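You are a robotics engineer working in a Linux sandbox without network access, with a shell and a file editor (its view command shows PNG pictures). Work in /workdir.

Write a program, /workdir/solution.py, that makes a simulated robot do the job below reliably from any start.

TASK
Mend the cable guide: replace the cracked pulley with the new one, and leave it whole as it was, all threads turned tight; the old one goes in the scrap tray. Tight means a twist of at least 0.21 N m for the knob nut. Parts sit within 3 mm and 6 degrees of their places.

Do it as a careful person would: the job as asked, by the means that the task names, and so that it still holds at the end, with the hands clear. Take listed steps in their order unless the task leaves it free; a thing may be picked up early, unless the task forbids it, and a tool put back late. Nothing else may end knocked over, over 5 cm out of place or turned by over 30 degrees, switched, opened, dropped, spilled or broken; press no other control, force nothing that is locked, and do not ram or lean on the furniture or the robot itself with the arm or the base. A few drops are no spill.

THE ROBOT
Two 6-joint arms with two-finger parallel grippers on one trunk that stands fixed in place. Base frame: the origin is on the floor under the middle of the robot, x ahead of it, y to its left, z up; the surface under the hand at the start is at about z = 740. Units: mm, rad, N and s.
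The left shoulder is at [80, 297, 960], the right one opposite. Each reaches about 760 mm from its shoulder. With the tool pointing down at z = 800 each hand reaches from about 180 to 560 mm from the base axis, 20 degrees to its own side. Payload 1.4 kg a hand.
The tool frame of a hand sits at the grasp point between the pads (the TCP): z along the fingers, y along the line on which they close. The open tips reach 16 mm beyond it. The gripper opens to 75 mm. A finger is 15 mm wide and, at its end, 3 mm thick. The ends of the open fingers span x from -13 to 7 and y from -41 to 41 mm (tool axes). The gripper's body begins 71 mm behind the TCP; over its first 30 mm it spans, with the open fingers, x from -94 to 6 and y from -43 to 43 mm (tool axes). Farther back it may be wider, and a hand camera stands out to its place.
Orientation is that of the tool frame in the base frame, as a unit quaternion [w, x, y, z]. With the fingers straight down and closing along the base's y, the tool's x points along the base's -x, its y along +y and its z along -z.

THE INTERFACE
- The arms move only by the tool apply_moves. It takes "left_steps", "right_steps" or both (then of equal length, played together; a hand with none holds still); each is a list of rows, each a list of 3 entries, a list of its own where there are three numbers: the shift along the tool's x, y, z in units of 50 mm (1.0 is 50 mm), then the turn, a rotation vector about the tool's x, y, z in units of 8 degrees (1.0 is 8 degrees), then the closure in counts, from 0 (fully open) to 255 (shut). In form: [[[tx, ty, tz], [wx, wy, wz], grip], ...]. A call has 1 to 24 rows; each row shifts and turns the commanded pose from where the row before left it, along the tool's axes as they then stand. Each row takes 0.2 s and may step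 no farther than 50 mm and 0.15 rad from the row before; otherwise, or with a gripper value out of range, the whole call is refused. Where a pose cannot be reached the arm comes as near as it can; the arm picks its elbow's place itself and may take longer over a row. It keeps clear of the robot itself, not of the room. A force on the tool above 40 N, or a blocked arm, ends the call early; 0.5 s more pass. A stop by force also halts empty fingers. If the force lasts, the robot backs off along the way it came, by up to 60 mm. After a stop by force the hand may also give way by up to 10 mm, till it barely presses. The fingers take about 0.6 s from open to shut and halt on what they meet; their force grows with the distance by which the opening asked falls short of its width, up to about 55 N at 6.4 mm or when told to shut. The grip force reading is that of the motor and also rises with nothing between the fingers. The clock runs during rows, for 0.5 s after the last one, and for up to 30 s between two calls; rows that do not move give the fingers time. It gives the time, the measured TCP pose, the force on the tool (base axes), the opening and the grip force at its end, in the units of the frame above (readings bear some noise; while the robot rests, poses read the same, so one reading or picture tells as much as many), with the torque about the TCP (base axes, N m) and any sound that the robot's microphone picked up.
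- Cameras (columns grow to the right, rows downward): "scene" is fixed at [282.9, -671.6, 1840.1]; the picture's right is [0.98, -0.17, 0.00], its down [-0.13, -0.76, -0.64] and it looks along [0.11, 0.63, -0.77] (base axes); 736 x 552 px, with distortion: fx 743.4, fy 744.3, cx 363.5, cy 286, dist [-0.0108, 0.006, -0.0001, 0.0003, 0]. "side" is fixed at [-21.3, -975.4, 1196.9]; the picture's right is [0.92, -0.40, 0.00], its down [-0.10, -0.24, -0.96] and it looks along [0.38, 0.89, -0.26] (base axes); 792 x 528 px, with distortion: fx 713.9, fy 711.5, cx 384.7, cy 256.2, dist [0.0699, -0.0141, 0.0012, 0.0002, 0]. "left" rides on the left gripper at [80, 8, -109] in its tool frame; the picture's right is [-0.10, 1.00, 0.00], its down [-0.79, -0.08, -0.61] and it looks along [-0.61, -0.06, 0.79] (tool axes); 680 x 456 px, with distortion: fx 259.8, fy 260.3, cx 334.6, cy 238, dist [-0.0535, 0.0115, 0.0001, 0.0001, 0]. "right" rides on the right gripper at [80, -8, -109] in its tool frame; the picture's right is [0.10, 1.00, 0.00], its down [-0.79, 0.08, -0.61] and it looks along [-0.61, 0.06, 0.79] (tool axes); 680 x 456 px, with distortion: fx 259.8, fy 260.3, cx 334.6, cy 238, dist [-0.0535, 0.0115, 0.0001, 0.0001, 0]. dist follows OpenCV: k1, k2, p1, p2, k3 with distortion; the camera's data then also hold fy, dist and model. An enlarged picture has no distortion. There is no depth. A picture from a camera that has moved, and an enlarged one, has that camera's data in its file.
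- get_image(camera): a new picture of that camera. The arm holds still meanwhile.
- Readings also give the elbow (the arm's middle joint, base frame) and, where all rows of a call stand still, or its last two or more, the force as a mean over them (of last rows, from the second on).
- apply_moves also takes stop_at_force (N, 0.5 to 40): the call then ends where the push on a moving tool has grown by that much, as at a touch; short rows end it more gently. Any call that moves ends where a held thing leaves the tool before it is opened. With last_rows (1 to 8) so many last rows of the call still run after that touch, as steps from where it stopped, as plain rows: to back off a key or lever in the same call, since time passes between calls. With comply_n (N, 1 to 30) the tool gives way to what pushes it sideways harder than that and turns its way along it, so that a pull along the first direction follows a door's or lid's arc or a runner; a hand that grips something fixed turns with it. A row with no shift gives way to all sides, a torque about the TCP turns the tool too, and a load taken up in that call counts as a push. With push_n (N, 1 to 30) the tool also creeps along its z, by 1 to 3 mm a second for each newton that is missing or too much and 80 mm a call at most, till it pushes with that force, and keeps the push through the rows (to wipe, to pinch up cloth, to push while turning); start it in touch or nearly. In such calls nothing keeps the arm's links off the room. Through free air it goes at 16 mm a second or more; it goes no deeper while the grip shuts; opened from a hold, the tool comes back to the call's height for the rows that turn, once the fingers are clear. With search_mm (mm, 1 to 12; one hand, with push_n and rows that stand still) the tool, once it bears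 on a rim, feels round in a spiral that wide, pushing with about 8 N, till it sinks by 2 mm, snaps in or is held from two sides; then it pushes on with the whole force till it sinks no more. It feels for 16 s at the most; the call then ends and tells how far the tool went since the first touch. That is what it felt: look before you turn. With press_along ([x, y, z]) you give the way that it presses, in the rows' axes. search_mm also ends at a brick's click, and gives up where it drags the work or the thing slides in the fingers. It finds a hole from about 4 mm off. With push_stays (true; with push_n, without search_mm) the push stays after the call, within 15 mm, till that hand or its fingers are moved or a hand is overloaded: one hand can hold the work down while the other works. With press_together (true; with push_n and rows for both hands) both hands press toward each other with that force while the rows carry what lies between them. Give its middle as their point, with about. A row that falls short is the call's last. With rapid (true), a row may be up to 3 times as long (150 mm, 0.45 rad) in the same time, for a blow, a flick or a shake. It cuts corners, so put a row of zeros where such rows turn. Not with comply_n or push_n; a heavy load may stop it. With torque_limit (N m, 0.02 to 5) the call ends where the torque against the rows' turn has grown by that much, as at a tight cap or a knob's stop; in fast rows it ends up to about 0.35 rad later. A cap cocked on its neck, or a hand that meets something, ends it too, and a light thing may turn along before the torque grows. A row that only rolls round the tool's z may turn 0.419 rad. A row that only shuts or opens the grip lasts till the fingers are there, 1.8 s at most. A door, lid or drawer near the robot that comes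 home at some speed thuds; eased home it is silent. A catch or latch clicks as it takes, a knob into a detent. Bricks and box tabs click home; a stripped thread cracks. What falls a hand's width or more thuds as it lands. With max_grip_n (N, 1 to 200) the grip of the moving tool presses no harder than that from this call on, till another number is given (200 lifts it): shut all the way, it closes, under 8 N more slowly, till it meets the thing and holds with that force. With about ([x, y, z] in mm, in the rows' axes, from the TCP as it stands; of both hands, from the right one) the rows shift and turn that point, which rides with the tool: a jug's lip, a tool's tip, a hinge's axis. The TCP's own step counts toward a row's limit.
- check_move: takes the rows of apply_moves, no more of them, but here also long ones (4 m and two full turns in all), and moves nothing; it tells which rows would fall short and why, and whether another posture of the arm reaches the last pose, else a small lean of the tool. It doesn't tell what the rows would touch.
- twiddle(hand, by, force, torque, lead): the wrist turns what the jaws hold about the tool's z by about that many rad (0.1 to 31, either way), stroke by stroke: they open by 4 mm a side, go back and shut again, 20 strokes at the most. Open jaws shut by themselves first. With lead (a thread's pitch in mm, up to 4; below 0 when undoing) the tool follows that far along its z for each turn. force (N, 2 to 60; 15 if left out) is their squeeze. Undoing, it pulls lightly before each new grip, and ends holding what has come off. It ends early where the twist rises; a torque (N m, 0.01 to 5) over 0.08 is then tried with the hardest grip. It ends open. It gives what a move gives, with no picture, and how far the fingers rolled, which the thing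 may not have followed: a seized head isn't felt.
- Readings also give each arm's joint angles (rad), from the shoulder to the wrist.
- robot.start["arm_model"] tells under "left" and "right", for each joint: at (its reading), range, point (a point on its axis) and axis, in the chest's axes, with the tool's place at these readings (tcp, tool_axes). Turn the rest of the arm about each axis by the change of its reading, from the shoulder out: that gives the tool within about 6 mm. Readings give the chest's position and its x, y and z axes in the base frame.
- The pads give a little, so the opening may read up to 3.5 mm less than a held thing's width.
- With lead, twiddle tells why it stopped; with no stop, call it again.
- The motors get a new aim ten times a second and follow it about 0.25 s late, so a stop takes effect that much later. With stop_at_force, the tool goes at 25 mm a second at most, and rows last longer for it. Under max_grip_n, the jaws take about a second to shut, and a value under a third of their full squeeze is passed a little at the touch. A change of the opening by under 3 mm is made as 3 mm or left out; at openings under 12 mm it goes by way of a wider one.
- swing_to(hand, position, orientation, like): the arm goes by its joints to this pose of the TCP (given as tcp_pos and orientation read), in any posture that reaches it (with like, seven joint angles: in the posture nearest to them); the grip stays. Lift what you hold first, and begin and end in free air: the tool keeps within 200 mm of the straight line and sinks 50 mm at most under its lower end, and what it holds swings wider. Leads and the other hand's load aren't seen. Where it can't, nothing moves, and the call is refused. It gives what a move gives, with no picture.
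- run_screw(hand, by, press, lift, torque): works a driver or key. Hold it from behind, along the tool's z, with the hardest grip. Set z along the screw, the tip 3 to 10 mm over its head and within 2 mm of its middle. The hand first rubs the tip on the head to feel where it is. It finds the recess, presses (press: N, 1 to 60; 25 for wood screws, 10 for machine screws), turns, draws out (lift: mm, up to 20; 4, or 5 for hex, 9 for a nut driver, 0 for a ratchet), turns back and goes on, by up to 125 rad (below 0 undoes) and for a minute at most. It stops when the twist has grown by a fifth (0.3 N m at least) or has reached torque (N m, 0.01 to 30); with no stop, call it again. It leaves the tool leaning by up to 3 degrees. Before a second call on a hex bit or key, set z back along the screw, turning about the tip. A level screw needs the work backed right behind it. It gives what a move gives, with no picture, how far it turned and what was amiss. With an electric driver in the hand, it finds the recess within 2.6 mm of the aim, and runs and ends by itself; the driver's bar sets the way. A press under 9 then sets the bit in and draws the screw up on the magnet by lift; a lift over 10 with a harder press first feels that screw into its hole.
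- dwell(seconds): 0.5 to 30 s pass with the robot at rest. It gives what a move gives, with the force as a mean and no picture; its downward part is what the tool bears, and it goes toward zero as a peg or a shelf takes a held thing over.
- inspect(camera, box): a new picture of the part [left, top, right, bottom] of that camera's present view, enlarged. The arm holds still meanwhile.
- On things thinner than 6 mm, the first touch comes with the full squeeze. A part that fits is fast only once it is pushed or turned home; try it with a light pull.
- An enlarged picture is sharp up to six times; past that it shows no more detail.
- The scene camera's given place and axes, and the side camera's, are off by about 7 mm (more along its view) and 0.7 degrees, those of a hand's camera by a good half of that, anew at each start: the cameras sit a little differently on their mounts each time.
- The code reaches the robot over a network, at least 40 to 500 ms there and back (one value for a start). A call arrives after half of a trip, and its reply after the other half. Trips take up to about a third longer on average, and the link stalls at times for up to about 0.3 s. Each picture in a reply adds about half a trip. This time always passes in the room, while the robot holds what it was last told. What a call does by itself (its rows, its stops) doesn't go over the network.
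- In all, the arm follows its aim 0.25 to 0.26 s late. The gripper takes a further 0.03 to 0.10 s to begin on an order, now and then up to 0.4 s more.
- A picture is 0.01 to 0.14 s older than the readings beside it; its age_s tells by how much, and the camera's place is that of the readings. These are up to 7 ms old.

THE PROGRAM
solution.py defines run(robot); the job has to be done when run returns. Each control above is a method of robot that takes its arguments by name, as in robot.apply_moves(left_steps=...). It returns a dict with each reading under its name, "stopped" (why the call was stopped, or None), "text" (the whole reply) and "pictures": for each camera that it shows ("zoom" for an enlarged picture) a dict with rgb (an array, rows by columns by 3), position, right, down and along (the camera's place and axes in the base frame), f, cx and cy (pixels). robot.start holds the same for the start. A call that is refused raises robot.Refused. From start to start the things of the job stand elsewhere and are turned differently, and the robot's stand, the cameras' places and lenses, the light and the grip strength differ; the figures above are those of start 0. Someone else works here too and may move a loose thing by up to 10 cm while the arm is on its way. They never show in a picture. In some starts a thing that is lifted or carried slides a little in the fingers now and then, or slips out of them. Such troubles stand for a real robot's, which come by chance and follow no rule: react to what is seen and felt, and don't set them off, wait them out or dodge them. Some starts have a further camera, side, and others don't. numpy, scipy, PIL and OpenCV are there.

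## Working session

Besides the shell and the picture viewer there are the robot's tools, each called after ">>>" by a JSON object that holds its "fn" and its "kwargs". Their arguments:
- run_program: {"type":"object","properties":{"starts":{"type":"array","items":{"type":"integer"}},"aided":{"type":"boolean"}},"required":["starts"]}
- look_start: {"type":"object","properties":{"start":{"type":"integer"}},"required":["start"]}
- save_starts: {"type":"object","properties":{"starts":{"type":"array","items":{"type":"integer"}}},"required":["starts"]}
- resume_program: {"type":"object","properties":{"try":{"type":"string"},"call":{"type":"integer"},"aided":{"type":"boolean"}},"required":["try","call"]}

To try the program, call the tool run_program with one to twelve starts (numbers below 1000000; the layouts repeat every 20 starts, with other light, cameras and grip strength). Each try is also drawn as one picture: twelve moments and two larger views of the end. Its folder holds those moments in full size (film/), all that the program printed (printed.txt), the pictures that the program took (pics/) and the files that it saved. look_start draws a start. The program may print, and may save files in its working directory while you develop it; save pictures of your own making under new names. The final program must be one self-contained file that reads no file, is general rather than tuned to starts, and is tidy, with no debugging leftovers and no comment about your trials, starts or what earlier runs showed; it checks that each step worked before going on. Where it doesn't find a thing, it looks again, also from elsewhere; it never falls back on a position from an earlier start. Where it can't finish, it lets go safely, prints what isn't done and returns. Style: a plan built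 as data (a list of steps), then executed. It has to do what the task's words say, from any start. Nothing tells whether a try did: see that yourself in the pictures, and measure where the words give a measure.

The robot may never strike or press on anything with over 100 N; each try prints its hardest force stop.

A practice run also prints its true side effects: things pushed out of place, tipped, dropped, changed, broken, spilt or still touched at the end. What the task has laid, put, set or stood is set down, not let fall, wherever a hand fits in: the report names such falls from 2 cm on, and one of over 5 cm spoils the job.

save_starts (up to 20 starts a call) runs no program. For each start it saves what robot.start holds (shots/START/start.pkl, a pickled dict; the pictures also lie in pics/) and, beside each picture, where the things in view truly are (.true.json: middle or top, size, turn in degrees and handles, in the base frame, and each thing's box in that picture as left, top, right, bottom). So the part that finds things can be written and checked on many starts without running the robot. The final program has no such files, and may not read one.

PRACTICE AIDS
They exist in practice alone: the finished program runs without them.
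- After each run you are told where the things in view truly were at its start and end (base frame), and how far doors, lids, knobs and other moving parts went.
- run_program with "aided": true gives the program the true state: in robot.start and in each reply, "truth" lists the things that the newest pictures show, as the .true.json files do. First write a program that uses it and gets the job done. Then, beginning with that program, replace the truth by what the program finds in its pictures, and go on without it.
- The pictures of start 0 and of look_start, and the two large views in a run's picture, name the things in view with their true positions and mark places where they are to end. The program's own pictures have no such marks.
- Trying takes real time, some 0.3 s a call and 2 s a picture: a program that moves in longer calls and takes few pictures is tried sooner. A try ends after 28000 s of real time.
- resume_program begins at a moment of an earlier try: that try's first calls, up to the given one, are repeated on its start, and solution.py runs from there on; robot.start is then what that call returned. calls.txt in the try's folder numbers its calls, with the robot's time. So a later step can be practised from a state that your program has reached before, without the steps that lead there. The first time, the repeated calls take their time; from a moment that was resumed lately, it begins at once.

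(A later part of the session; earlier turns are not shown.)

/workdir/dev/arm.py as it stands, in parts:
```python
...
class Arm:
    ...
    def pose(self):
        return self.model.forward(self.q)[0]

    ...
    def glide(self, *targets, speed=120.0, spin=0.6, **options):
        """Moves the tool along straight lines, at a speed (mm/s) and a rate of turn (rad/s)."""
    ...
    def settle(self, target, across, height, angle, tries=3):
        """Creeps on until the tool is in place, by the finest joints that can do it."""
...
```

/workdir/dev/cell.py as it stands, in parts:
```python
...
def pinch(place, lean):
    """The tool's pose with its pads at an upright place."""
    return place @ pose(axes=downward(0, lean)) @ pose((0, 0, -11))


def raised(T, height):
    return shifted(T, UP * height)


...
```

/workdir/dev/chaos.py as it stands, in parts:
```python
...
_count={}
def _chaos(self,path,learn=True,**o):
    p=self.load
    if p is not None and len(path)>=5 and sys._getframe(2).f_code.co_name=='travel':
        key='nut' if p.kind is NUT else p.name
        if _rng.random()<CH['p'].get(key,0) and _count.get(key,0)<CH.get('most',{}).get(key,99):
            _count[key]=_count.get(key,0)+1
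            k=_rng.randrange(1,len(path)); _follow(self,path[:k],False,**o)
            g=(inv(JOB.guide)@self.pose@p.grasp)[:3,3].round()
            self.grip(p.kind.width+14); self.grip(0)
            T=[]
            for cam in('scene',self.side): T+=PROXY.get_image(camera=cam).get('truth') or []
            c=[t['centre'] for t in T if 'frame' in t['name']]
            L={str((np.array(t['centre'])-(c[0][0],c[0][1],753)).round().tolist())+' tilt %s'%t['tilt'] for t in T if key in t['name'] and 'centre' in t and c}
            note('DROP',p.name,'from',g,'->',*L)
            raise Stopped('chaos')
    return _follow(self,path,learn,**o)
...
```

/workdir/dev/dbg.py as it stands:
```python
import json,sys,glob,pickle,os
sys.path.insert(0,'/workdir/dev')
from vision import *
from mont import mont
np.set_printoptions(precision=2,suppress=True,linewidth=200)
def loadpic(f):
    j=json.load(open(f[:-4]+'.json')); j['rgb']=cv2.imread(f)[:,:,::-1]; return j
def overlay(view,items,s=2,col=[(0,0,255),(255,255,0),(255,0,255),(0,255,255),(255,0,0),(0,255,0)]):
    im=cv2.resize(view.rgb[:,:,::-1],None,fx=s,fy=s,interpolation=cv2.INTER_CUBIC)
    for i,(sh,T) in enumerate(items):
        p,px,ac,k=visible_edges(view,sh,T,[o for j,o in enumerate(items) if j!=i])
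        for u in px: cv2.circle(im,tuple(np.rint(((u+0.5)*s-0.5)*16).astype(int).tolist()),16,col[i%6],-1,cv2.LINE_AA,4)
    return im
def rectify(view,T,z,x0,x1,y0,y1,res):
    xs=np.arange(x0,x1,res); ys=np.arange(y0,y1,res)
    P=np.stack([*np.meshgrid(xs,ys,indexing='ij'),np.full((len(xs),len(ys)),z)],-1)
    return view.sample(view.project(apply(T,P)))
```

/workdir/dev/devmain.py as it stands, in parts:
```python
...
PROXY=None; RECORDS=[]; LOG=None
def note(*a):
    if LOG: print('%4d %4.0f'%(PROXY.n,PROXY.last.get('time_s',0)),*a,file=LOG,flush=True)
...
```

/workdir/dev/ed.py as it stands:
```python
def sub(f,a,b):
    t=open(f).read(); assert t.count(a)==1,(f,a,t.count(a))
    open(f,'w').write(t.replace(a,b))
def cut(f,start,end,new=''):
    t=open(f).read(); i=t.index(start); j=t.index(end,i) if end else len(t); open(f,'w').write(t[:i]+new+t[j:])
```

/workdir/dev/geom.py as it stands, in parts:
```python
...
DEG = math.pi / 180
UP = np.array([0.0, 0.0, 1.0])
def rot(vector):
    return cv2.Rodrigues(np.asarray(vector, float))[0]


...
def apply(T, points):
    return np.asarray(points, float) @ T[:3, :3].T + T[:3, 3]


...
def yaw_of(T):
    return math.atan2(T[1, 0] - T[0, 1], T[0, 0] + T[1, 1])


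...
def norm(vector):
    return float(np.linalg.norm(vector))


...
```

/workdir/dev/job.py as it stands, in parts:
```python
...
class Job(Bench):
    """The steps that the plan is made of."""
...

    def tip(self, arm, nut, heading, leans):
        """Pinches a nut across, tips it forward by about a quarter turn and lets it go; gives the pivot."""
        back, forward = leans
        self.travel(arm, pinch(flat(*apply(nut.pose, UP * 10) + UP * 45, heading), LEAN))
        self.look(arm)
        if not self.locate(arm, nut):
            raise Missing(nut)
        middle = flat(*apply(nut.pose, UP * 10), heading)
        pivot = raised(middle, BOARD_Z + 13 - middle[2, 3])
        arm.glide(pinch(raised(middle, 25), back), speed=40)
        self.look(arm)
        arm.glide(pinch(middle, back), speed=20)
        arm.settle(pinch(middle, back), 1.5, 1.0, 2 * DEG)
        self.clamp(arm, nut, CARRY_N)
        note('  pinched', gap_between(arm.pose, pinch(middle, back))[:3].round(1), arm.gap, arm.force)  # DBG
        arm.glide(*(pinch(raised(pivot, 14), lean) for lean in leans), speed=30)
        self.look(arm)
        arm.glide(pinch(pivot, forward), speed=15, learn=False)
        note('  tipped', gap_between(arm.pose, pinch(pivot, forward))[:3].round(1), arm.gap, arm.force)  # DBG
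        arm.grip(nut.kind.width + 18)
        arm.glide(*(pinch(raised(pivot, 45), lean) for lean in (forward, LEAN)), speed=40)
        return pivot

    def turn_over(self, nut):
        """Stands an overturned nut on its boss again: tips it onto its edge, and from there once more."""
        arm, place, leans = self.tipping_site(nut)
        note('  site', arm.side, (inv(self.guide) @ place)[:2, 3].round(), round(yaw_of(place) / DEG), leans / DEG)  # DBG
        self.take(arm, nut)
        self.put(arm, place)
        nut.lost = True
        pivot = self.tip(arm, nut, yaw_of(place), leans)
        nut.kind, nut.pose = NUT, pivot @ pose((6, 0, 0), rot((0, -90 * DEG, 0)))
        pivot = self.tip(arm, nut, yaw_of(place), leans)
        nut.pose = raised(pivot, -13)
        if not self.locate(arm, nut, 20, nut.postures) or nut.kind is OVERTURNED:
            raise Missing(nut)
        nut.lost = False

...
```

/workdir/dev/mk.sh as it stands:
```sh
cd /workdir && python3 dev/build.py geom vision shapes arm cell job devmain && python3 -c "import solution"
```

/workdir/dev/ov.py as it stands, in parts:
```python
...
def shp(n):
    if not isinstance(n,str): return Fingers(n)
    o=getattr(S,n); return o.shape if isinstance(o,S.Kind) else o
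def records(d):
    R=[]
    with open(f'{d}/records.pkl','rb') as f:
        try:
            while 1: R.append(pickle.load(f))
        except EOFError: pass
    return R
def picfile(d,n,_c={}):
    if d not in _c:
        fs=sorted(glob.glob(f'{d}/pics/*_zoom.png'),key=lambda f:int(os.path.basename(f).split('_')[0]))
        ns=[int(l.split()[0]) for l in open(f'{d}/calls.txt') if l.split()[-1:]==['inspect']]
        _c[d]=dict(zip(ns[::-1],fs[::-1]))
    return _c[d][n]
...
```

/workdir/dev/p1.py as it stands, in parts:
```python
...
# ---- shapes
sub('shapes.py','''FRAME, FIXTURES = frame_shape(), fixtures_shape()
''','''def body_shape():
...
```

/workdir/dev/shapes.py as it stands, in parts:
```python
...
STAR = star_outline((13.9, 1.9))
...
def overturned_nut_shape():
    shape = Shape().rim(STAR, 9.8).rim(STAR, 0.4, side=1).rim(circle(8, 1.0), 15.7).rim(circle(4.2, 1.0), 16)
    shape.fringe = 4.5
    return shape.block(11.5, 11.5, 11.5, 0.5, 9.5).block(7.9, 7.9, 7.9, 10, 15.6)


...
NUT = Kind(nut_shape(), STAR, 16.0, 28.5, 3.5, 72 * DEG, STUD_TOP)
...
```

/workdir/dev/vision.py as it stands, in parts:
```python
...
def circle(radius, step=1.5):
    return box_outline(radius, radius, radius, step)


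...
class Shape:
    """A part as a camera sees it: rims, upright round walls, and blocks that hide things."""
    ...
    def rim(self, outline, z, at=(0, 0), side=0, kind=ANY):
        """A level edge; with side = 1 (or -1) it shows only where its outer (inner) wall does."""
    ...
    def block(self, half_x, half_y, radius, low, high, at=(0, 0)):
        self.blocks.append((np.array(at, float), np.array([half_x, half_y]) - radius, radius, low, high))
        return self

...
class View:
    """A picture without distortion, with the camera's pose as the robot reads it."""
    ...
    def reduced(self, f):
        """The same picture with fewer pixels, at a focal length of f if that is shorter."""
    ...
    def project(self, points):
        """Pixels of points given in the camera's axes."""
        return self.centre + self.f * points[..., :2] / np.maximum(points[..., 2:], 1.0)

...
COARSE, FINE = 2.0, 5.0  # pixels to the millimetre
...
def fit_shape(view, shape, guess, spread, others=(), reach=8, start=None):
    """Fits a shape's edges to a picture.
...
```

```bash
cd /workdir/runs; cut -c1-170 028_start45/log.txt | head -80
```

```text
 101  236 resumed (26.50863249595769, '/workdir/runs/026_start45/state03.json')
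 107  237   (tray) [422.0, -265.0, 768.0] -90.0
 113    0   look 0.81 359 [-0.4 -0.2  0.5] [-0.  -0.3  0.1] [0.9 0.9 0.9]
 114    0   sight left nut [(0.4, array([392., 167.])), (0.38, array([394., 163.])), (0.31, array([395., 170.])), (0.27, array([398., 162.]))]
 116    0   look 0.80 342 [-2.3 -0.2  0.4] [0.1 0.  0.3] [0.7 0.4 0.9]
 117    0   locate left nut 0.62 112 [397.3 166.  746.9] tilt 0.5 like 0.72 (-1.25, 0.35) 
 117    0   locate left nut 0.56 164 [396.7 166.4 753.8] tilt 0.3 like 0.71 (-1.24, 0.33) OVER
 117    0   site left [ 10. 135.] 60 [ 44. -42.]
 120    0   look 0.79 357 [-0.3 -0.8 -0.3] [ 0.1  0.  -0.1] [0.5 0.4 0.7]
 121    0   locate left nut 0.50 164 [396.1 166.5 754.5] tilt 0.7 like 0.73 (-1.2, 0.33) OVER
 121    0   TROUBLE the left nut is not where it was
 126    0   look 0.82 383 [0.  0.4 0.9] [0. 0. 0.] [0.9 0.7 1.3]
 127    0   sight left nut [(0.31, array([397., 165.])), (0.3, array([394., 168.])), (0.26, array([399., 170.])), (0.11, array([473., 175.]))]
 129    0   look 0.80 362 [-0.7 -0.5 -0.3] [0.2 0.1 0. ] [0.6 0.4 0.9]
 130    0   locate left nut 0.57 112 [396.1 166.7 748.8] tilt 0.7 like 0.76 (-1.19, 0.35) 
 130    0   locate left nut 0.55 164 [396.5 166.5 754.1] tilt 0.6 like 0.77 (-1.18, 0.36) OVER
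 130    0   site left [ 10. 135.] 60 [ 44. -42.]
 133    0   look 0.78 358 [ 0.6 -0.4 -0. ] [ 0.  -0.1 -0.1] [0.5 0.4 0.7]
 134    0   locate left nut 0.52 163 [396.1 166.6 754.5] tilt 1.0 like 0.62 (-1.35, 0.33) OVER
 134    0   TROUBLE the left nut is not where it was
 139    0   look 0.82 379 [0.6 1.4 0.8] [-0.1 -0.   0.2] [0.8 0.7 1.3]
 140    0   sight left nut [(0.37, array([394., 168.])), (0.36, array([386.,  72.])), (0.3, array([399., 169.])), (0.22, array([396., 164.]))]
 142    0   look 0.80 356 [-0.5  0.2 -0.1] [ 0.1 -0.  -0. ] [0.7 0.4 0.9]
 143    0   locate left nut 0.63 112 [396.7 166.1 747.3] tilt 1.1 like 0.77 (-1.2, 0.37) 
 143    0   locate left nut 0.58 164 [396.5 166.4 753.8] tilt 0.5 like 0.77 (-1.19, 0.37) OVER
 143    0   site left [ 10. 135.] 60 [ 44. -42.]
 146    0   look 0.78 355 [ 0.1 -0.5 -0.3] [-0.1  0.1  0. ] [0.5 0.4 0.7]
 147    0   locate left nut 0.51 163 [396.3 166.6 754.5] tilt 0.9 like 0.61 (-1.33, 0.31) OVER
 147    0   TROUBLE the left nut is not where it was
 152    0   look 0.82 374 [ 0.1 -0.1  0.6] [-0. -0. -0.] [0.8 0.7 1.3]
 153    0   sight left nut [(0.38, array([394., 168.])), (0.37, array([385.,  71.])), (0.3, array([397., 165.])), (0.2, array([398., 170.]))]
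 155    0   look 0.79 351 [-0.7 -0.7 -0.3] [ 0.   0.  -0.2] [0.7 0.4 0.9]
 156    0   locate left nut 0.61 112 [396.5 166.5 747.8] tilt 0.8 like 0.74 (-1.22, 0.35) 
 156    0   locate left nut 0.57 164 [396.3 166.6 754.2] tilt 0.5 like 0.74 (-1.22, 0.35) OVER
 156    0   site left [ 10. 135.] 60 [ 44. -42.]
 159    0   look 0.78 357 [ 0.8  0.9 -0.2] [0.  0.  0.2] [0.5 0.4 0.7]
 160    0   locate left nut 0.52 163 [396.3 166.5 754.5] tilt 1.0 like 0.60 (-1.37, 0.33) OVER
 160    0   TROUBLE the left nut is not where it was
 165    0   look 0.82 385 [-0.   0.8  0.6] [0.  0.  0.1] [0.8 0.7 1.3]
 166    0   sight left nut [(0.38, array([385.,  72.])), (0.35, array([393., 168.])), (0.31, array([396., 165.])), (0.21, array([397., 170.]))]
 168    0   look 0.81 301 [-0.2 -0.8 -0.6] [-0.  -0.  -0.1] [0.6 0.4 0.8]
 169    0   locate left nut 0.18 111 [357.4  80.2 752.6] tilt 0.2 like 0.92 (-0.83, 0.32) 
 169    0   locate left nut 0.14 163 [356.8  80.9 760.3] tilt 0.2 like 0.92 (-0.82, 0.32) OVER
 171    0   look 0.80 325 [ 0.9 -0.3 -0. ] [-0.   0.3  0. ] [0.8 0.4 0.5]
 172    0   locate left nut 0.56 23 [377.3  87.5 739.9] tilt 51.7 like 0.10 (-0.7, -0.08) 
 172    0   locate left nut 0.33 69 [380.9  66.5 752.3] tilt 0.0 like 0.83 (-1.01, 0.31) OVER
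 174    0   look 0.80 329 [-0.2  0.9  0.2] [-0.1 -0.   0.1] [0.7 0.5 0.9]
 175    0   locate left nut 0.61 112 [397.1 165.9 747.1] tilt 0.7 like 0.79 (-1.16, 0.36) 
 175    0   locate left nut 0.57 164 [396.6 166.3 754. ] tilt 0.5 like 0.80 (-1.16, 0.36) OVER
 175    0   site left [ 10. 135.] 60 [ 44. -42.]
 178    0   look 0.79 357 [-0.4 -0.6  0.2] [ 0.1  0.  -0.1] [0.5 0.4 0.7]
 179    0   locate left nut 0.53 163 [396.1 166.5 754.4] tilt 0.9 like 0.72 (-1.24, 0.34) OVER
 181    0   look 0.78 318 [ 0.2 -0.8 -0.2] [ 0.1  0.1 -0.1] [0.5 0.4 0.5]
 182    0   locate left nut 0.54 161 [395.5 167.  755.2] tilt 1.1 like 0.40 (-1.57, 0.29) OVER
 185  427   at grasp [ 0.1 -0.4  0.2]
 188    0   load left nut 0.59 138 [ 1.8  0.4 17.7] [-0.3  0.6  0.1] [0.6 0.3 0.4] 28.1
 188    0   carry [41. 34. 36.]
 190    0   look 0.80 316 [ 0.2  0.2 -0.2] [0.2 0.  0. ] [0.4 0.4 0.5]
 191    0   load left nut 0.61 138 [ 1.9  0.5 17.6] [-0.1  0.1  0. ] [0.3 0.2 0.1] 28.1
 193  440   set down [-2.6  0.2 -2.4]
 196    0   locate left nut 0.50 163 [399.2 145.6 754. ] tilt 0.5 like 0.62 (-1.34, 0.32) OVER
 196    0   TROUBLE the left nut is not where it was
 201    0   look 0.82 371 [-0.7  0.4  1. ] [-0.2  0.1  0.1] [0.9 0.7 1.2]
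 202    0   sight left nut [(0.37, array([386.,  73.])), (0.31, array([398., 143.])), (0.21, array([396., 147.])), (0.21, array([402., 149.]))]
 204    0   look 0.80 293 [ 0.1  0.3 -0.7] [-0.1 -0.1 -0.1] [0.6 0.4 0.8]
 205    0   locate left nut 0.18 107 [358.8  82.2 758.6] tilt 8.8 like 0.88 (-0.94, 0.32) 
 205    0   locate left nut 0.15 154 [358.1  68.3 758.5] tilt 3.5 like 0.89 (-0.94, 0.32) OVER
 207    0   look 0.81 325 [ 0.9  0.3 -0.4] [-0.   0.2  0.1] [0.8 0.4 0.5]
 208    0   locate left nut 0.29 49 [364.1  89.4 742.1] tilt 47.1 like 0.12 (-0.71, -0.06) 
 208    0   locate left nut 0.18 139 [369.9  49.8 763.3] tilt 12.4 like 0.56 (-1.3, 0.25) OVER
 210    0   look 0.80 321 [0.2 1.  0.1] [-0.2 -0.1  0.1] [0.7 0.4 1. ]
 211    0   locate left nut 0.59 112 [399.  145.5 748. ] tilt 1.3 like 0.81 (-1.14, 0.37) 
 211    0   locate left nut 0.56 164 [398.8 145.4 754.2] tilt 0.6 like 0.81 (-1.14, 0.36) OVER
 211    0   site left [ 10. 135.] 60 [ 44. -42.]
 214    0   look 0.79 350 [-0.7 -1.4  0.2] [ 0.1 -0.1 -0.2] [0.5 0.4 0.7]
 215    0   locate left nut 0.53 164 [398.5 145.6 754.4] tilt 1.0 like 0.60 (-1.37, 0.33) OVER
 217    0   look 0.78 293 [ 0.4 -0.2 -0.1] [ 0.1 -0.   0. ] [0.4 0.5 0.5]
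 218    0   locate left nut 0.52 161 [398.  145.9 755.1] tilt 1.2 like 0.48 (-1.5, 0.31) OVER
 223  512   at grasp [-1.8  0.4 -0.4]
 226    0   load left nut 0.56 138 [ 3.2  0.3 18.1] [0.2 0.3 0.1] [0.2 0.1 0.9] 28.1
```

```bash
cd /workdir; awk '$1>=226' runs/028_start45/log.txt | grep -v " look" | cut -c1-150 | head -48; cat > dev/t19.py <<'E'
import sys; sys.path.insert(0,'/workdir/dev')
from ov import *
d='/workdir/runs/028_start45'; R=records(d)
print([l for l in open(d+'/calls.txt')][:2], sorted(os.listdir(d+'/pics'))[:6])
E
python3 dev/t19.py
```

```text
 226    0   load left nut 0.56 138 [ 3.2  0.3 18.1] [0.2 0.3 0.1] [0.2 0.1 0.9] 28.1
 229    0   load left nut 0.60 139 [ 3.2  0.3 18.2] [ 0.1  0.  -0.1] [ 0.3  0.1 -0.9] 28.1
 231  524   set down [-1.  -0.4 -1.7]
 234    0   locate left nut 0.51 163 [396.9 146.1 753.7] tilt 0.5 like 0.55 (-1.43, 0.33) OVER
 234    0   TROUBLE the left nut is not where it was
 234    0 STEP 0 mount left nut wall 532
 238    0   locate left nut 0.49 163 [396.4 145.6 753.9] tilt 0.6 like 0.65 (-1.29, 0.32) OVER
 238    0   TROUBLE the left nut is not where it was
 244    0   sight left nut [(0.46, array([397., 144.])), (0.46, array([394., 147.])), (0.37, array([386.,  72.])), (0.33, array([399., 148.]))]
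 247    0   locate left nut 0.61 112 [396.1 145.7 748.7] tilt 0.6 like 0.85 (-1.06, 0.35) 
 247    0   locate left nut 0.57 164 [396.5 145.6 754.1] tilt 0.5 like 0.86 (-1.06, 0.36) OVER
 247    0   site left [ 10. 135.] 60 [ 44. -42.]
 251    0   locate left nut 0.08 161 [383.3 136.  756.3] tilt 6.3 like 0.17 (-0.76, -0.02) OVER
 251    0   TROUBLE the left nut is not where it was
 257    0   sight left nut [(0.36, array([433., 209.])), (0.34, array([430., 211.])), (0.24, array([430., 206.])), (0.21, array([436., 213.]))]
 260    0   locate left nut 0.68 111 [432.6 209.3 748.2] tilt 0.8 like 0.73 (-1.18, 0.31) 
 260    0   locate left nut 0.57 163 [432.4 209.3 754.4] tilt 0.3 like 0.74 (-1.18, 0.33) OVER
 264    0   locate left nut 0.62 111 [432.3 209.6 747.9] tilt 0.9 like 0.66 (-1.31, 0.34) 
 267    0   locate left nut 0.58 111 [432.4 209.6 747.8] tilt 0.7 like 0.51 (-1.47, 0.32) 
 269  607   at grasp [-0.2 -0.4 -0.5]
 272    0   load left nut 0.54 94 [ 4.3  0.2 22.2] [-1.8  0.5  0.9] [ 0.6  1.7 -0.7] 27.5
 273    0   load left nut 0.55 90 [ 4.3  0.2 22.1] [-0.   0.   0.1] [-0.1 -0.1  0.2] 27.5
 273    0   held [1.3 0.3 6.6] 12.8
 273    0   carry [ 37.  37.  37.  37.  38.  52.  66.  80.  94. 101. 101. 101.]
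 276    0   load left nut 0.62 89 [ 4.3  0.3 21.8] [-0.   0.1  0.3] [-0.3 -0.4  0.4] 27.5
 278    0   align [ 3.2 -1.5] h 3.1 [-0.6 -0.7  0. ]
 283    0   align [-0.5  0.8] h 3.7 [-0.2  0.1 -0. ]
 287    0   align [-0.1 -0.1] h 3.8 [-0.4 -0.  -0.1]
 288  635   dipped [ 1.  -1.   3.7] [-3.9  1.7  1.5]
 290    0   load left nut 0.62 89 [ 4.3  0.3 21.8] [ 0. -0.  0.] [-0.  -0.1 -0. ] 27.5
 290    0   pushed [-3.6  1.8  4.3] [ 4.6 -4.5  2.4]
 291  640   down [-3.3  1.9 -6. ] [ 2.5 -1.7  9.2]
 292  642   down [-3.2  2.2 -5.9] [ 2.8  0.3 10.4]
 293  645   down [-3.3  2.3 -5.6] [ 1.1 -0.9 10.8]
 297    0   gauge left nut 0.10 111 [0.1 0.1 6.4] tilt 0.4 yaw 26
 297    0   TROUBLE the left nut is not on its seat
 303    0   gauge left nut 0.10 113 [0.4 0.2 0.1] tilt 0.8 yaw -41
 303    0   TROUBLE the left nut is not where it was
 309    0   gauge left nut 0.11 112 [0.3 0.4 0.5] tilt 0.6 yaw -38
 312    0   sight left nut [(0.34, array([355.,  81.])), (0.3, array([358.,  84.])), (0.29, array([359.,  79.])), (0.11, array([469., 120.]))]
 315    0   locate left nut 0.19 110 [352.   81.4 757.6] tilt 44.0 like 0.94 (-0.68, 0.33) 
 315    0   locate left nut 0.20 162 [328.8  67.8 761.4] tilt 8.9 like 0.17 (-0.75, -0.01) OVER
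 318    0   locate left nut 0.26 101 [345.4  59.9 765.1] tilt 28.5 like 0.24 (-0.61, 0.03) 
 318    0   locate left nut 0.22 140 [358.3  64.8 752.6] tilt 0.2 like 0.91 (-0.88, 0.33) OVER
 321    0   sight left nut [(0.31, array([359.,  78.])), (0.29, array([357.,  84.])), (0.25, array([352.,  79.])), (0.25, array([358., -48.]))]
 324    0   locate left nut 0.21 112 [336.3  66.3 759.7] tilt 0.1 like 0.32 (-0.88, 0.07) 
 324    0   locate left nut 0.21 164 [334.2  64.1 752.8] tilt 0.2 like 0.13 (-0.89, -0.04) OVER
 327    0   locate left nut 0.35 24 [359.   66.2 744.5] tilt 41.8 like 0.90 (-0.43, 0.35) 
['1 4.3 s apply_moves\n', '2 7.3 s apply_moves\n'] ['135_left.json', '135_left.png', '143_zoom.json', '143_zoom.png', '144_zoom.json', '144_zoom.png']
```

```bash
cd /workdir; cat > dev/t19.py <<'E'
import sys; sys.path.insert(0,'/workdir/dev')
from ov import *
d='/workdir/runs/028_start45'; R=records(d); ims=[]
for n in (121,182):
    r=[r for r in R if r['n']==n][-1]
    v=View(loadpic(picfile(d,n)))
    im=overlay(v,[(shp(r['shape']),r['pose'])],s=3)
    c=(v.project(apply(r['pose'],UP*8))*3).astype(int); h=380
    ims.append(cv2.copyMakeBorder(im,h,h,h,h,0)[c[1]:c[1]+2*h,c[0]:c[0]+2*h])
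cv2.imwrite('/workdir/pics/a.png',np.hstack(ims))
E
rm pics/a.png; python3 dev/t19.py
```

```text
(no output)
```

View /workdir/pics/a.png

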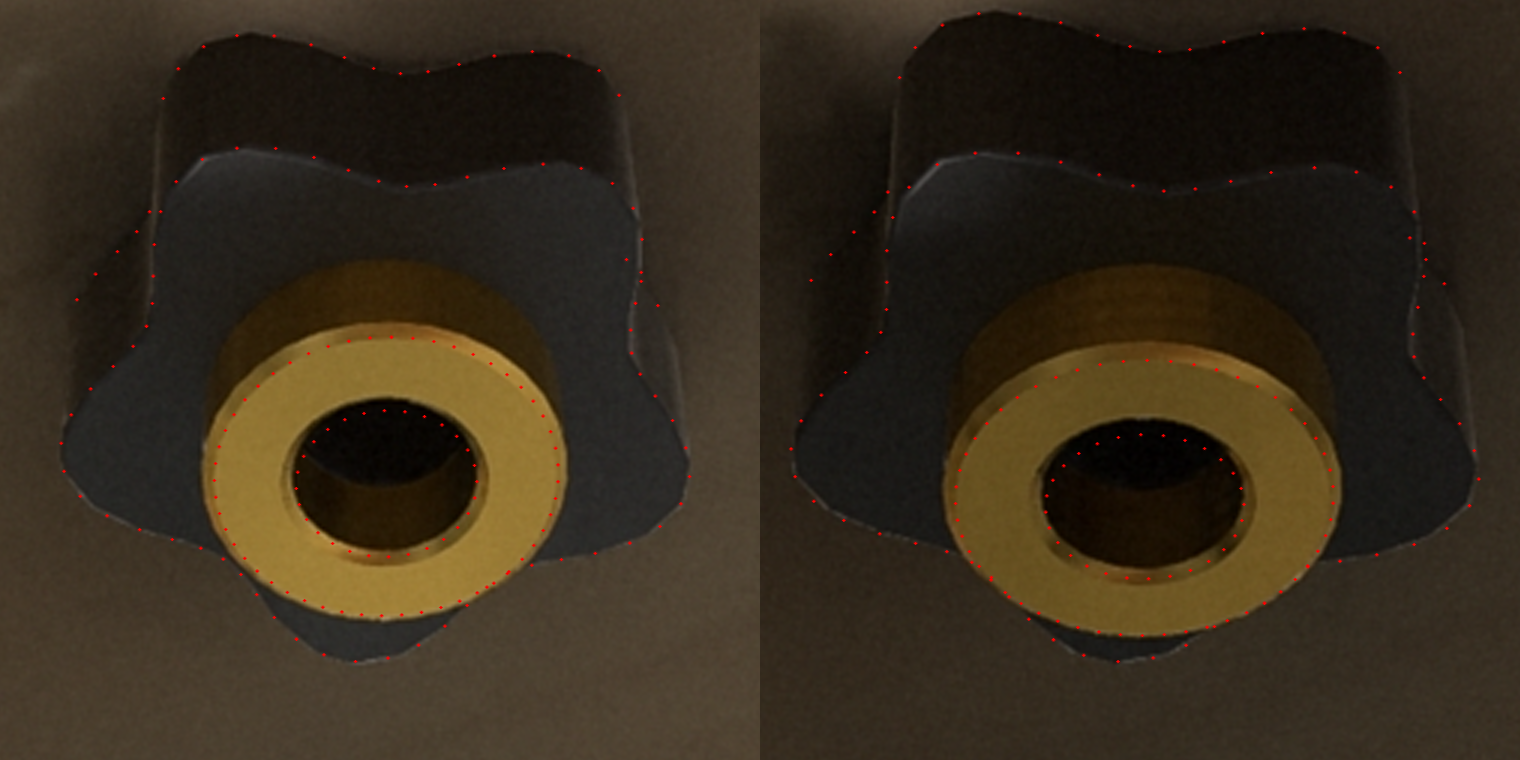

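```bash
cd /workdir; cat > dev/t20.py <<'E'
import sys; sys.path.insert(0,'/workdir/dev')
from ov import *
from shapes import *
d='/workdir/runs/028_start45'; R=records(d); D=[]
for n in (117,121,130,182,215,218,260):
    r=[r for r in R if r['n']==n and r['shape']=='OVERTURNED'][-1]
    v=View(loadpic(picfile(d,n))); D.append((v.reduced(FINE*norm(r['pose'][:3,3])),r['pose']))
def mk(p):
    s=Shape().rim(STAR,p[0]).rim(STAR,p[1],side=1).rim(circle(p[2],1.0),p[3]).rim(circle(p[4],1.0),p[5])
    return s.block(11.5,11.5,11.5,.5,9.5).block(8.2,8.2,8.2,10,min(p[3],p[5])-.1)
def sc(p): return np.mean([fit_shape(v,mk(p),T,[8,8,1.5,.01,.01,.3]).score for v,T in D])
p=np.array([9.8,.4,8.5,15.3,4.3,15.5]); b=sc(p); print(b)
for it in range(3):
    for i in (0,2,3,4,5):
        for s in (-.3,-.15,.15,.3):
            q=p.copy(); q[i]+=s; c=sc(q)
            if c>b: p,b=q,c
    print(p,b)
E
python3 dev/t20.py
```

```text
0.7614551484837564
[ 9.8   0.4   8.5  15.45  4.45 15.35] 0.7832151699947215
[ 9.8   0.4   8.5  15.45  4.45 15.35] 0.7832151699947215
[ 9.8   0.4   8.5  15.45  4.45 15.35] 0.7832151699947215
```

```bash
cd /workdir/dev; python3 - <<'E'
import sys; sys.path.insert(0,'/workdir/dev')
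from ed import *
sub('shapes.py',".rim(circle(8, 1.0), 15.7).rim(circle(4.2, 1.0), 16)",".rim(circle(8.5, 1.0), 15.4).rim(circle(4.4, 1.0), 15.4)")
sub('shapes.py',".block(7.9, 7.9, 7.9, 10, 15.6)",".block(8.2, 8.2, 8.2, 10, 15.3)")
E
sh mk.sh
```

```text
(no output)
```

>>> {"fn": "resume_program", "kwargs": {"try": "026_start45", "call": 106, "aided": true}}

```text
start 45: the program ran to its end; ended at 743 s after 257 calls; force stops 0; side effects: none; picture: runs/029_start45/film.png
truly, at the start (base frame, mm): new pulley middle [479.0, 297.0, 762.0], turned -179.0 degrees; bronze collar middle [382.0, 15.0, 786.0], turned -90.0 degrees; cover bar middle [382.0, 15.0, 795.0], turned -90.0 degrees; knob nut middle [382.0, 71.0, 807.0], turned -90.0 degrees; knob nut middle [382.0, -41.0, 807.0], turned -90.0 degrees; cracked pulley middle [382.0, 15.0, 772.0], turned -90.0 degrees; guide scrap top [422.0, -265.0, 757.0], turned -90.0 degrees; guide frame middle [382.0, 15.0, 785.0], turned -90.0 degrees; guide parts board middle [352.0, 15.0, 751.0], turned -90.0 degrees; scrap tray middle [422.0, -265.0, 768.0], turned -90.0 degrees; guide leaflet middle [594.0, -2.0, 873.0], turned -90.0 degrees
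truly, at the end (base frame, mm): new pulley middle [479.0, 297.0, 762.0], turned -179.0 degrees; bronze collar middle [382.0, 15.0, 786.0], turned -91.0 degrees; cover bar middle [382.0, 15.0, 795.0], turned -91.0 degrees; knob nut middle [383.0, 71.0, 807.0], turned 144.0 degrees; knob nut middle [382.0, -41.0, 807.0], turned -90.0 degrees; cracked pulley middle [382.0, 15.0, 772.0], turned -91.0 degrees; guide scrap top [422.0, -265.0, 757.0], turned -90.0 degrees; guide frame middle [382.0, 15.0, 785.0], turned -91.0 degrees; guide parts board middle [352.0, 15.0, 751.0], turned -90.0 degrees; guide leaflet middle [594.0, -2.0, 873.0], turned -90.0 degrees; scrap tray middle [422.0, -265.0, 768.0], turned -90.0 degrees
wall 1490
```

```bash
cd /workdir; awk '$1>=113 && $1<=275' runs/029_start45/log.txt | grep -vE "align" | cut -c1-150 | head -100
```

```text
 113    0   look 0.83 350 [-0.4 -0.3  0.3] [-0.1 -0.3  0.1] [0.9 0.8 0.9]
 114    0   sight left nut [(0.43, array([394., 163.])), (0.28, array([398., 163.])), (0.22, array([398., 169.])), (0.18, array([392., 169.]))]
 116    0   look 0.79 341 [-2.   0.4  0.3] [ 0.  -0.   0.3] [0.7 0.4 0.9]
 117    0   locate left nut 0.63 112 [397.3 166.  747.4] tilt 0.5 like 0.79 (-1.16, 0.36) 
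 117    0   locate left nut 0.78 164 [397.3 166.  753.2] tilt 0.2 like 0.79 (-1.16, 0.36) OVER
 117    0   site left [ 10. 135.] 60 [ 44. -42.]
 120    0   look 0.78 357 [-0.6 -1.2 -0.1] [ 0.2  0.1 -0.1] [0.5 0.4 0.7]
 121    0   locate left nut 0.81 163 [396.7 166.3 753.6] tilt 0.5 like 0.63 (-1.33, 0.33) OVER
 123    0   look 0.77 325 [ 0.1 -0.5 -0.1] [0.1 0.1 0. ] [0.5 0.4 0.5]
 124    0   locate left nut 0.79 160 [396.4 166.5 753.9] tilt 0.5 like 0.36 (-1.61, 0.26) OVER
 129  281   at grasp [ 0.5 -0.3 -0.4]
 132    0   load left nut 0.72 140 [ 0.6  0.1 18.4] [0.3 0.  0.3] [-0.3 -0.1 -0.3] 28.1
 132    0   carry [42. 35. 36.]
 134    0   look 0.78 285 [0.2 0.9 0.2] [0.1 0.  0.1] [0.4 0.5 0.6]
 135    0   load left nut 0.72 139 [ 0.6  0.1 18.4] [-0.1  0.   0. ] [-0.2 -0.1 -0.1] 28.1
 137  294   set down [-0.8 -0.2 -1.1]
 140    0   locate left nut 0.80 163 [396.7 145.8 753.3] tilt 0.3 like 0.68 (-1.3, 0.36) OVER
 142    0   look 0.82 118 [ 1.4 -0.1  0.3] [-0.1  0.2 -0. ] [0.6 0.3 0.8]
 143    0   locate left nut 0.86 161 [396.  145.  753.5] tilt 0.4 like 0.89 (-0.9, 0.32) OVER
 145    0   no frame 0.54 123
 146    0   no frame 0.55 134
 148  319   pinched [ 0.4  1.2 -0.1] 28.1 [-1.1  2.5 -0.4]
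 150    0   look 0.79 343 [ 1.2 -1.  -0.3] [ 0.4 -0.5 -0.3] [0.3 0.3 0.6]
 151  327   tipped [-2.6  1.7 -6.3] 28.1 [-8.9 -1.   5.8]
 155    0   look 0.82 125 [-0.8  0.1  0.8] [-0.2  0.3 -0.1] [0.6 0.3 0.8]
 156    0   locate left nut 0.61 113 [393.9 153.8 767.3] tilt 89.7 like 0.20 (-1.26, 0.05) 
 158    0   look 0.59 128 [ 0.6 -0.9 -1.4] [-0.8 -0.2  0.2] [0.8 0.3 0.4]
 161  347   pinched [-0.  -0.  -0.3] 27.5 [-1.8  2.8 -0.3]
 163    0   look 0.80 347 [-0.4  0.3  0.9] [ 0.4 -0.2 -0.1] [0.3 0.3 0.6]
 164  355   tipped [-2.6  0.6 -3.7] 27.5 [-9.6  0.4  5.8]
 167    0   locate left nut 0.70 112 [394.  145.9 753.2] tilt 0.4 like 0.95 (-0.86, 0.35) 
 167    0   locate left nut 0.40 161 [393.8 145.6 759.5] tilt 0.6 like 0.94 (-0.87, 0.34) OVER
 167    0 STEP 0 mount left nut wall 275
 170    0   look 0.83 134 [-0.7  0.1  0.9] [-0.1  0.5 -0.1] [0.5 0.2 0.7]
 171    0   locate left nut 0.70 112 [392.6 146.8 753.2] tilt 0.5 like 0.97 (-0.73, 0.35) 
 173    0   locate left nut 0.72 112 [392.8 146.8 753.5] tilt 0.6 like 0.77 (-1.21, 0.39) 
 177  387   at grasp [-0.2 -0.2  0. ]
 180    0   load left nut 0.86 95 [ 1.7  0.1 20.3] [0.  0.3 0.3] [ 0.2 -0.2  0. ] 28.1
 181    0   load left nut 0.85 95 [ 1.8  0.2 20.2] [-0.1 -0.1  0.1] [ 0.  -0.1 -0. ] 28.1
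 181    0   held [-0.3 -0.4  4.1] 10.4
 181    0   carry [37. 37. 37. 37. 42. 56. 70. 77. 81. 90. 97. 97. 97. 97. 97. 97. 97.]
 183    0   look 0.82 282 [-0.8  1.9 -0. ] [-0.2  0.2 -0. ] [0.8 0.5 0.8]
 184    0   load left nut 0.81 96 [ 2.   0.2 19.8] [-0.2  0.2  0.3] [ 0.1 -0.1  0. ] 28.1
 186    0   look 0.80 293 [ 0.3  0.3 -0.2] [-0.  -0.1  0. ] [0.7 0.5 0.8]
 189    0   look 0.81 293 [ 0.2 -0.2  0. ] [-0.1 -0.  -0. ] [0.7 0.5 0.8]
 190  408   dipped [ 0.1  0.4 -0.2] [-5.5  5.1  3.3]
 191  410   dipped [0.2 0.3 0.3] [-5.7  5.2  3.6]
 193    0   load left nut 0.81 96 [ 2.   0.2 19.8] [0. 0. 0.] [ 0.1 -0.1  0. ] 28.1
 193    0   pushed [0.2 0.6 7.6] [2.1 2.1 3.1]
 194  414   down [ 0.4  0.3 -0.5] [0.5 1.4 6.4]
 197    0   look 0.85 225 [-0.8  0.1 -0.4] [-0.   0.   0.1] [1.  0.7 1.2]
 198    0   gauge left nut 0.76 112 [0.  0.3 7.5] tilt 0.3 yaw 2
 198    0 STEP 1 set_aside left nut wall 421
 201    0   look 0.77 267 [ 0.6 -1.5  0.7] [-0.2 -0.2 -0.3] [0.9 0.7 0.9]
 202    0   gauge left nut 0.68 112 [0.1 0.1 7.6] tilt 0.4 yaw 2
 204    0   look 0.75 228 [-0.2  0.4 -0. ] [ 0.2  0.  -0. ] [0.7 0.4 1.3]
 206  435   pull [ 0.8 -0.4 -1.4] [-0.1  1.6 -5.7] [383.0, 70.0, 823.0] 74.0 0 F [382.0, 14.0, 785.0] 0
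 207    0   look 0.73 280 [ 0.6 -0.1  0. ] [ 0.  -0.1 -0. ] [0.7 0.5 0.8]
 208    0   gauge left nut 0.60 96 [ 0.6 -0.3 16.6] tilt 0.9 yaw 2
 210    0   load left nut 0.67 96 [ 3.3  0.1 18.5] [0.4 0.3 0.3] [ 0.7 -0.7 -0.1] 28.3
 210    0   carry [98. 97. 97. 97. 97. 97. 97. 97. 90. 81. 81. 74. 60. 50. 41. 37. 33. 33. 37.]
 212    0   look 0.78 296 [-1.5  0.4 -0.3] [0.2 0.4 0.3] [0.4 0.5 0.5]
 213    0   load left nut 0.76 96 [ 3.4  0.1 18.4] [-0.1  0.   0.1] [-0.3 -0.4  0.3] 28.3
 215  453   set down [-2.1  1.  -0.4]
 218    0   locate left nut 0.71 112 [398.  144.6 753.1] tilt 0.2 like 0.71 (-1.25, 0.34) 
 218    0 STEP 2 mount left nut wall 523
 221    0   look 0.78 346 [0.3 0.8 1. ] [0.  0.1 0.2] [0.5 0.4 0.7]
 222    0   locate left nut 0.68 112 [398.  144.  753.1] tilt 0.3 like 0.81 (-1.13, 0.35) 
 224    0   look 0.79 261 [ 0.3  0.1 -0. ] [ 0.1 -0.  -0. ] [0.5 0.6 0.7]
 225    0   locate left nut 0.70 112 [398.1 144.1 753.2] tilt 0.2 like 0.62 (-1.33, 0.32) 
 230  479   at grasp [ 1.2 -0.4  0.5]
 233    0   load left nut 0.76 95 [ 0.9  0.1 20.3] [-0.3  0.2 -0. ] [-0.1 -0.2 -0. ] 28.3
 234    0   load left nut 0.76 94 [ 1.   0.1 20. ] [-0.1  0.1  0.2] [ 0.2 -0.1  0.5] 28.3
 234    0   held [0.9 0.8 3.9] 10.9
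 234    0   carry [48. 62. 76. 90. 97. 97. 97.]
 236    0   look 0.81 300 [-0.4 -0.1 -0.2] [-0.2  0.3 -0.1] [0.6 0.5 0.7]
 237    0   load left nut 0.78 94 [ 1.4  0.1 19.6] [-0.3  0.3  0.4] [ 0.2  0.2 -0.2] 28.3
 239    0   look 0.80 302 [ 0.4  0.5 -0.3] [-0.  -0.1  0. ] [0.7 0.5 0.8]
 244    0   look 0.82 310 [-0.   0.2  0. ] [0.1 0.  0. ] [0.6 0.4 0.6]
 248    0   look 0.80 296 [-0.2  0.1  0. ] [-0.  0. -0.] [0.7 0.5 0.8]
 249  506   dipped [ 0.8 -0.8  2.1] [-4.2  3.6  2.7]
 251    0   load left nut 0.77 95 [ 1.5  0.1 19.5] [-0.1  0.1  0.1] [-0.   0.2 -0.1] 28.3
 251    0   pushed [-0.3 -0.2  7.7] [ 4.5 -2.8  1.5]
 252  512   down [ 0.3 -0.6 -0.4] [ 3.6 -2.1  7.4]
 255    0   look 0.84 241 [-0.4  0.5 -0.2] [-0.1 -0.1  0.1] [0.9 0.7 1.2]
 256    0   gauge left nut 0.75 112 [-0.1  0.3  7.8] tilt 0.7 yaw 28
 256    0 STEP 3 tighten left nut wall 675
 259    0   look 0.86 218 [2.2 0.8 0.6] [-0.1 -0.1  0.1] [0.6 0.5 0.5]
 260    0   gauge left nut 0.79 112 [-0.1 -0.   7.3] tilt 0.8 yaw 28
 262    0   look 0.89 188 [-1.  -0.8 -0.3] [-0.1  0.  -0. ] [0.5 0.3 0.4]
 264  534   stroke 0 rise 7.3 28.3 [ 0.    0.09 -0.12] [383.0, 70.0, 814.0] -31.0 0 F [382.0, 14.0, 785.0] 0
 269  548   stroke 1 rise 6.6 28.4 [-0.12  0.1  -0.13] [382.0, 70.0, 813.0] 126.0 0 F [382.0, 14.0, 785.0] 0
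 274  562   stroke 2 rise 5.9 28.6 [-0.06  0.1  -0.13] [382.0, 70.0, 813.0] -74.0 0 F [382.0, 14.0, 785.0] 0
```

```bash
cd /workdir; grep -A9 -E "^== (149|151|152|162|164|165) " runs/029_start45/texts.txt | grep -vE "right_|chest|elbow|orient|grasp_f|^--" | cut -c1-150
```

```text
== 149 {'left_steps': 21} time_s: 323.9
left_tcp_pos: [393.0, 148.9, 787.1]
left_ft_force: [-8.4, -1.5, 2.8]
left_wrist_torque: [-0.05, -0.15, 0.02]
left_finger_gap: 28.1
left_joint angles: [0.066, 0.976, 0.0, 1.515, 1.035, 0.93, 0.967]
== 151 {'left_steps': 9} time_s: 327.1
left_tcp_pos: [395.8, 150.5, 777.3]
left_ft_force: [-8.9, -1.0, 5.8]
left_wrist_torque: [0.04, -0.13, -0.1]
left_finger_gap: 28.1
left_joint angles: [0.066, 0.998, 0.0, 1.501, 1.016, 0.941, 0.969]
== 152 {'left_steps': 3} time_s: 328.6
left_tcp_pos: [395.9, 149.4, 778.2]
left_ft_force: [0.7, 0.3, -0.8]
left_mean force: [-0.31, 0.12, -0.54]
left_wrist_torque: [0.0, 0.02, -0.01]
left_finger_gap: 46.1
left_joint angles: [0.068, 0.997, 0.0, 1.501, 1.018, 0.941, 0.967]
== 162 {'left_steps': 21} time_s: 351.5
left_tcp_pos: [384.4, 151.1, 787.4]
left_ft_force: [-8.9, -1.2, 1.9]
left_wrist_torque: [-0.04, -0.19, 0.0]
left_finger_gap: 27.5
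left_joint angles: [0.061, 0.951, 0.0, 1.567, 1.012, 0.927, 0.965]
== 164 {'left_steps': 9} time_s: 354.9
left_tcp_pos: [387.7, 150.0, 775.2]
left_ft_force: [-9.6, 0.4, 5.8]
left_wrist_torque: [0.1, -0.1, 0.07]
left_finger_gap: 27.5
left_joint angles: [0.068, 0.979, 0.0, 1.555, 0.981, 0.941, 0.979]
== 165 {'left_steps': 3} time_s: 356.4
left_tcp_pos: [388.5, 150.7, 776.1]
left_ft_force: [0.6, 0.0, 0.3]
left_mean force: [0.44, 0.35, -0.39]
left_wrist_torque: [-0.02, 0.03, 0.03]
left_finger_gap: 46.6
left_joint angles: [0.066, 0.977, 0.0, 1.553, 0.981, 0.941, 0.977]
```

View /workdir/runs/029_start45/film.png

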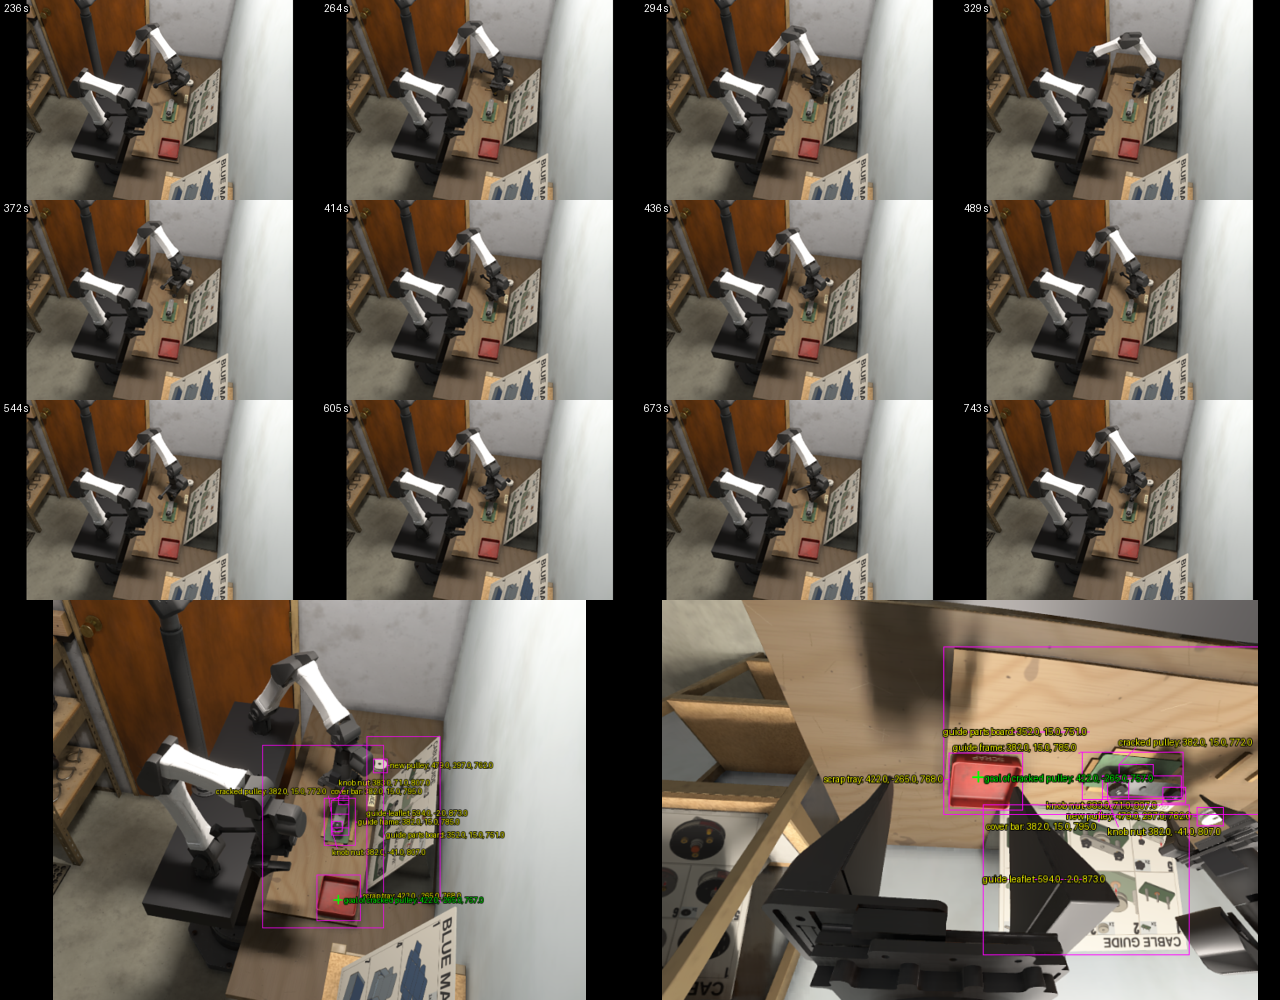

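```bash
cd /workdir/dev; python3 - <<'E'
import sys; sys.path.insert(0,'/workdir/dev')
from ed import *
sub('job.py','''    def tip(self, arm, nut, heading, leans):
        """Pinches a nut across, tips it forward by about a quarter turn and lets it go; gives the pivot."""''','''    def tip(self, arm, nut, heading, leans, height):
        """Pinches a nut across, tips it forward and lets it go with the pads at a height; gives their place."""''')
sub('job.py','''BOARD_Z + 13 - middle[2, 3])''','''BOARD_Z + height - middle[2, 3])''')
sub('job.py','''        arm.glide(pinch(pivot, forward), speed=15, learn=False)
''','''        arm.glide(pinch(pivot, forward), speed=15)
        arm.settle(pinch(pivot, forward), 4.0, 1.5, 3 * DEG, tries=2)
''')
sub('job.py','''        pivot = self.tip(arm, nut, yaw_of(place), leans)
        nut.kind, nut.pose = NUT, pivot @ pose((6, 0, 0), rot((0, -90 * DEG, 0)))
        pivot = self.tip(arm, nut, yaw_of(place), leans)
        nut.pose = raised(pivot, -13)
''','''        pivot = self.tip(arm, nut, yaw_of(place), leans, 16)
        nut.kind, nut.pose = NUT, pivot @ pose((6, 0, -2), rot((0, -90 * DEG, 0)))
        nut.pose = raised(self.tip(arm, nut, yaw_of(place), leans, 13), -13)
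''')
E
cat > e6.py <<'E'
import sys
_mode=int(PROXY.start['pictures']['scene']['rgb'].sum())%5<3
if _mode:
    CH={'p':{'nut':0.45},'most':{'nut':3}}
    PLAN=PLAN[:4]+[("set_aside","left nut"),("mount","left nut")]*3
else:
    CH={'p':{'cover bar':.6,'collar':.5,'cracked pulley':.5,'new pulley':.5},'most':{'cover bar':2,'collar':2,'cracked pulley':2,'new pulley':2}}
    PLAN=PLAN[:13]
note('MODE',_mode)
exec(open('/workdir/dev/chaos.py').read(),globals())
E
python3 - <<'E'
import sys; sys.path.insert(0,'/workdir/dev')
from ed import *
sub('/workdir/dev/chaos.py',"_count.get(key,0)<CH.get('most',{}).get(key,99):","_count.get(key,0)<CH.get('most',{}).get(key,99) and _count.get('step')!=JOB._step:")
sub('/workdir/dev/chaos.py',"            _count[key]=_count.get(key,0)+1\n","            _count[key]=_count.get(key,0)+1; _count['step']=JOB._step\n")
open('/workdir/dev/chaos.py','a').write('''_att=Job.attempt
def _a(self,step):
    self._step=getattr(self,'_step',0)+1; return _att(self,step)
Job.attempt=_a
''')
E
sh mk.sh; echo '{"exec":"/workdir/dev/e6.py"}' > cfg.json
```

```text
(no output)
```

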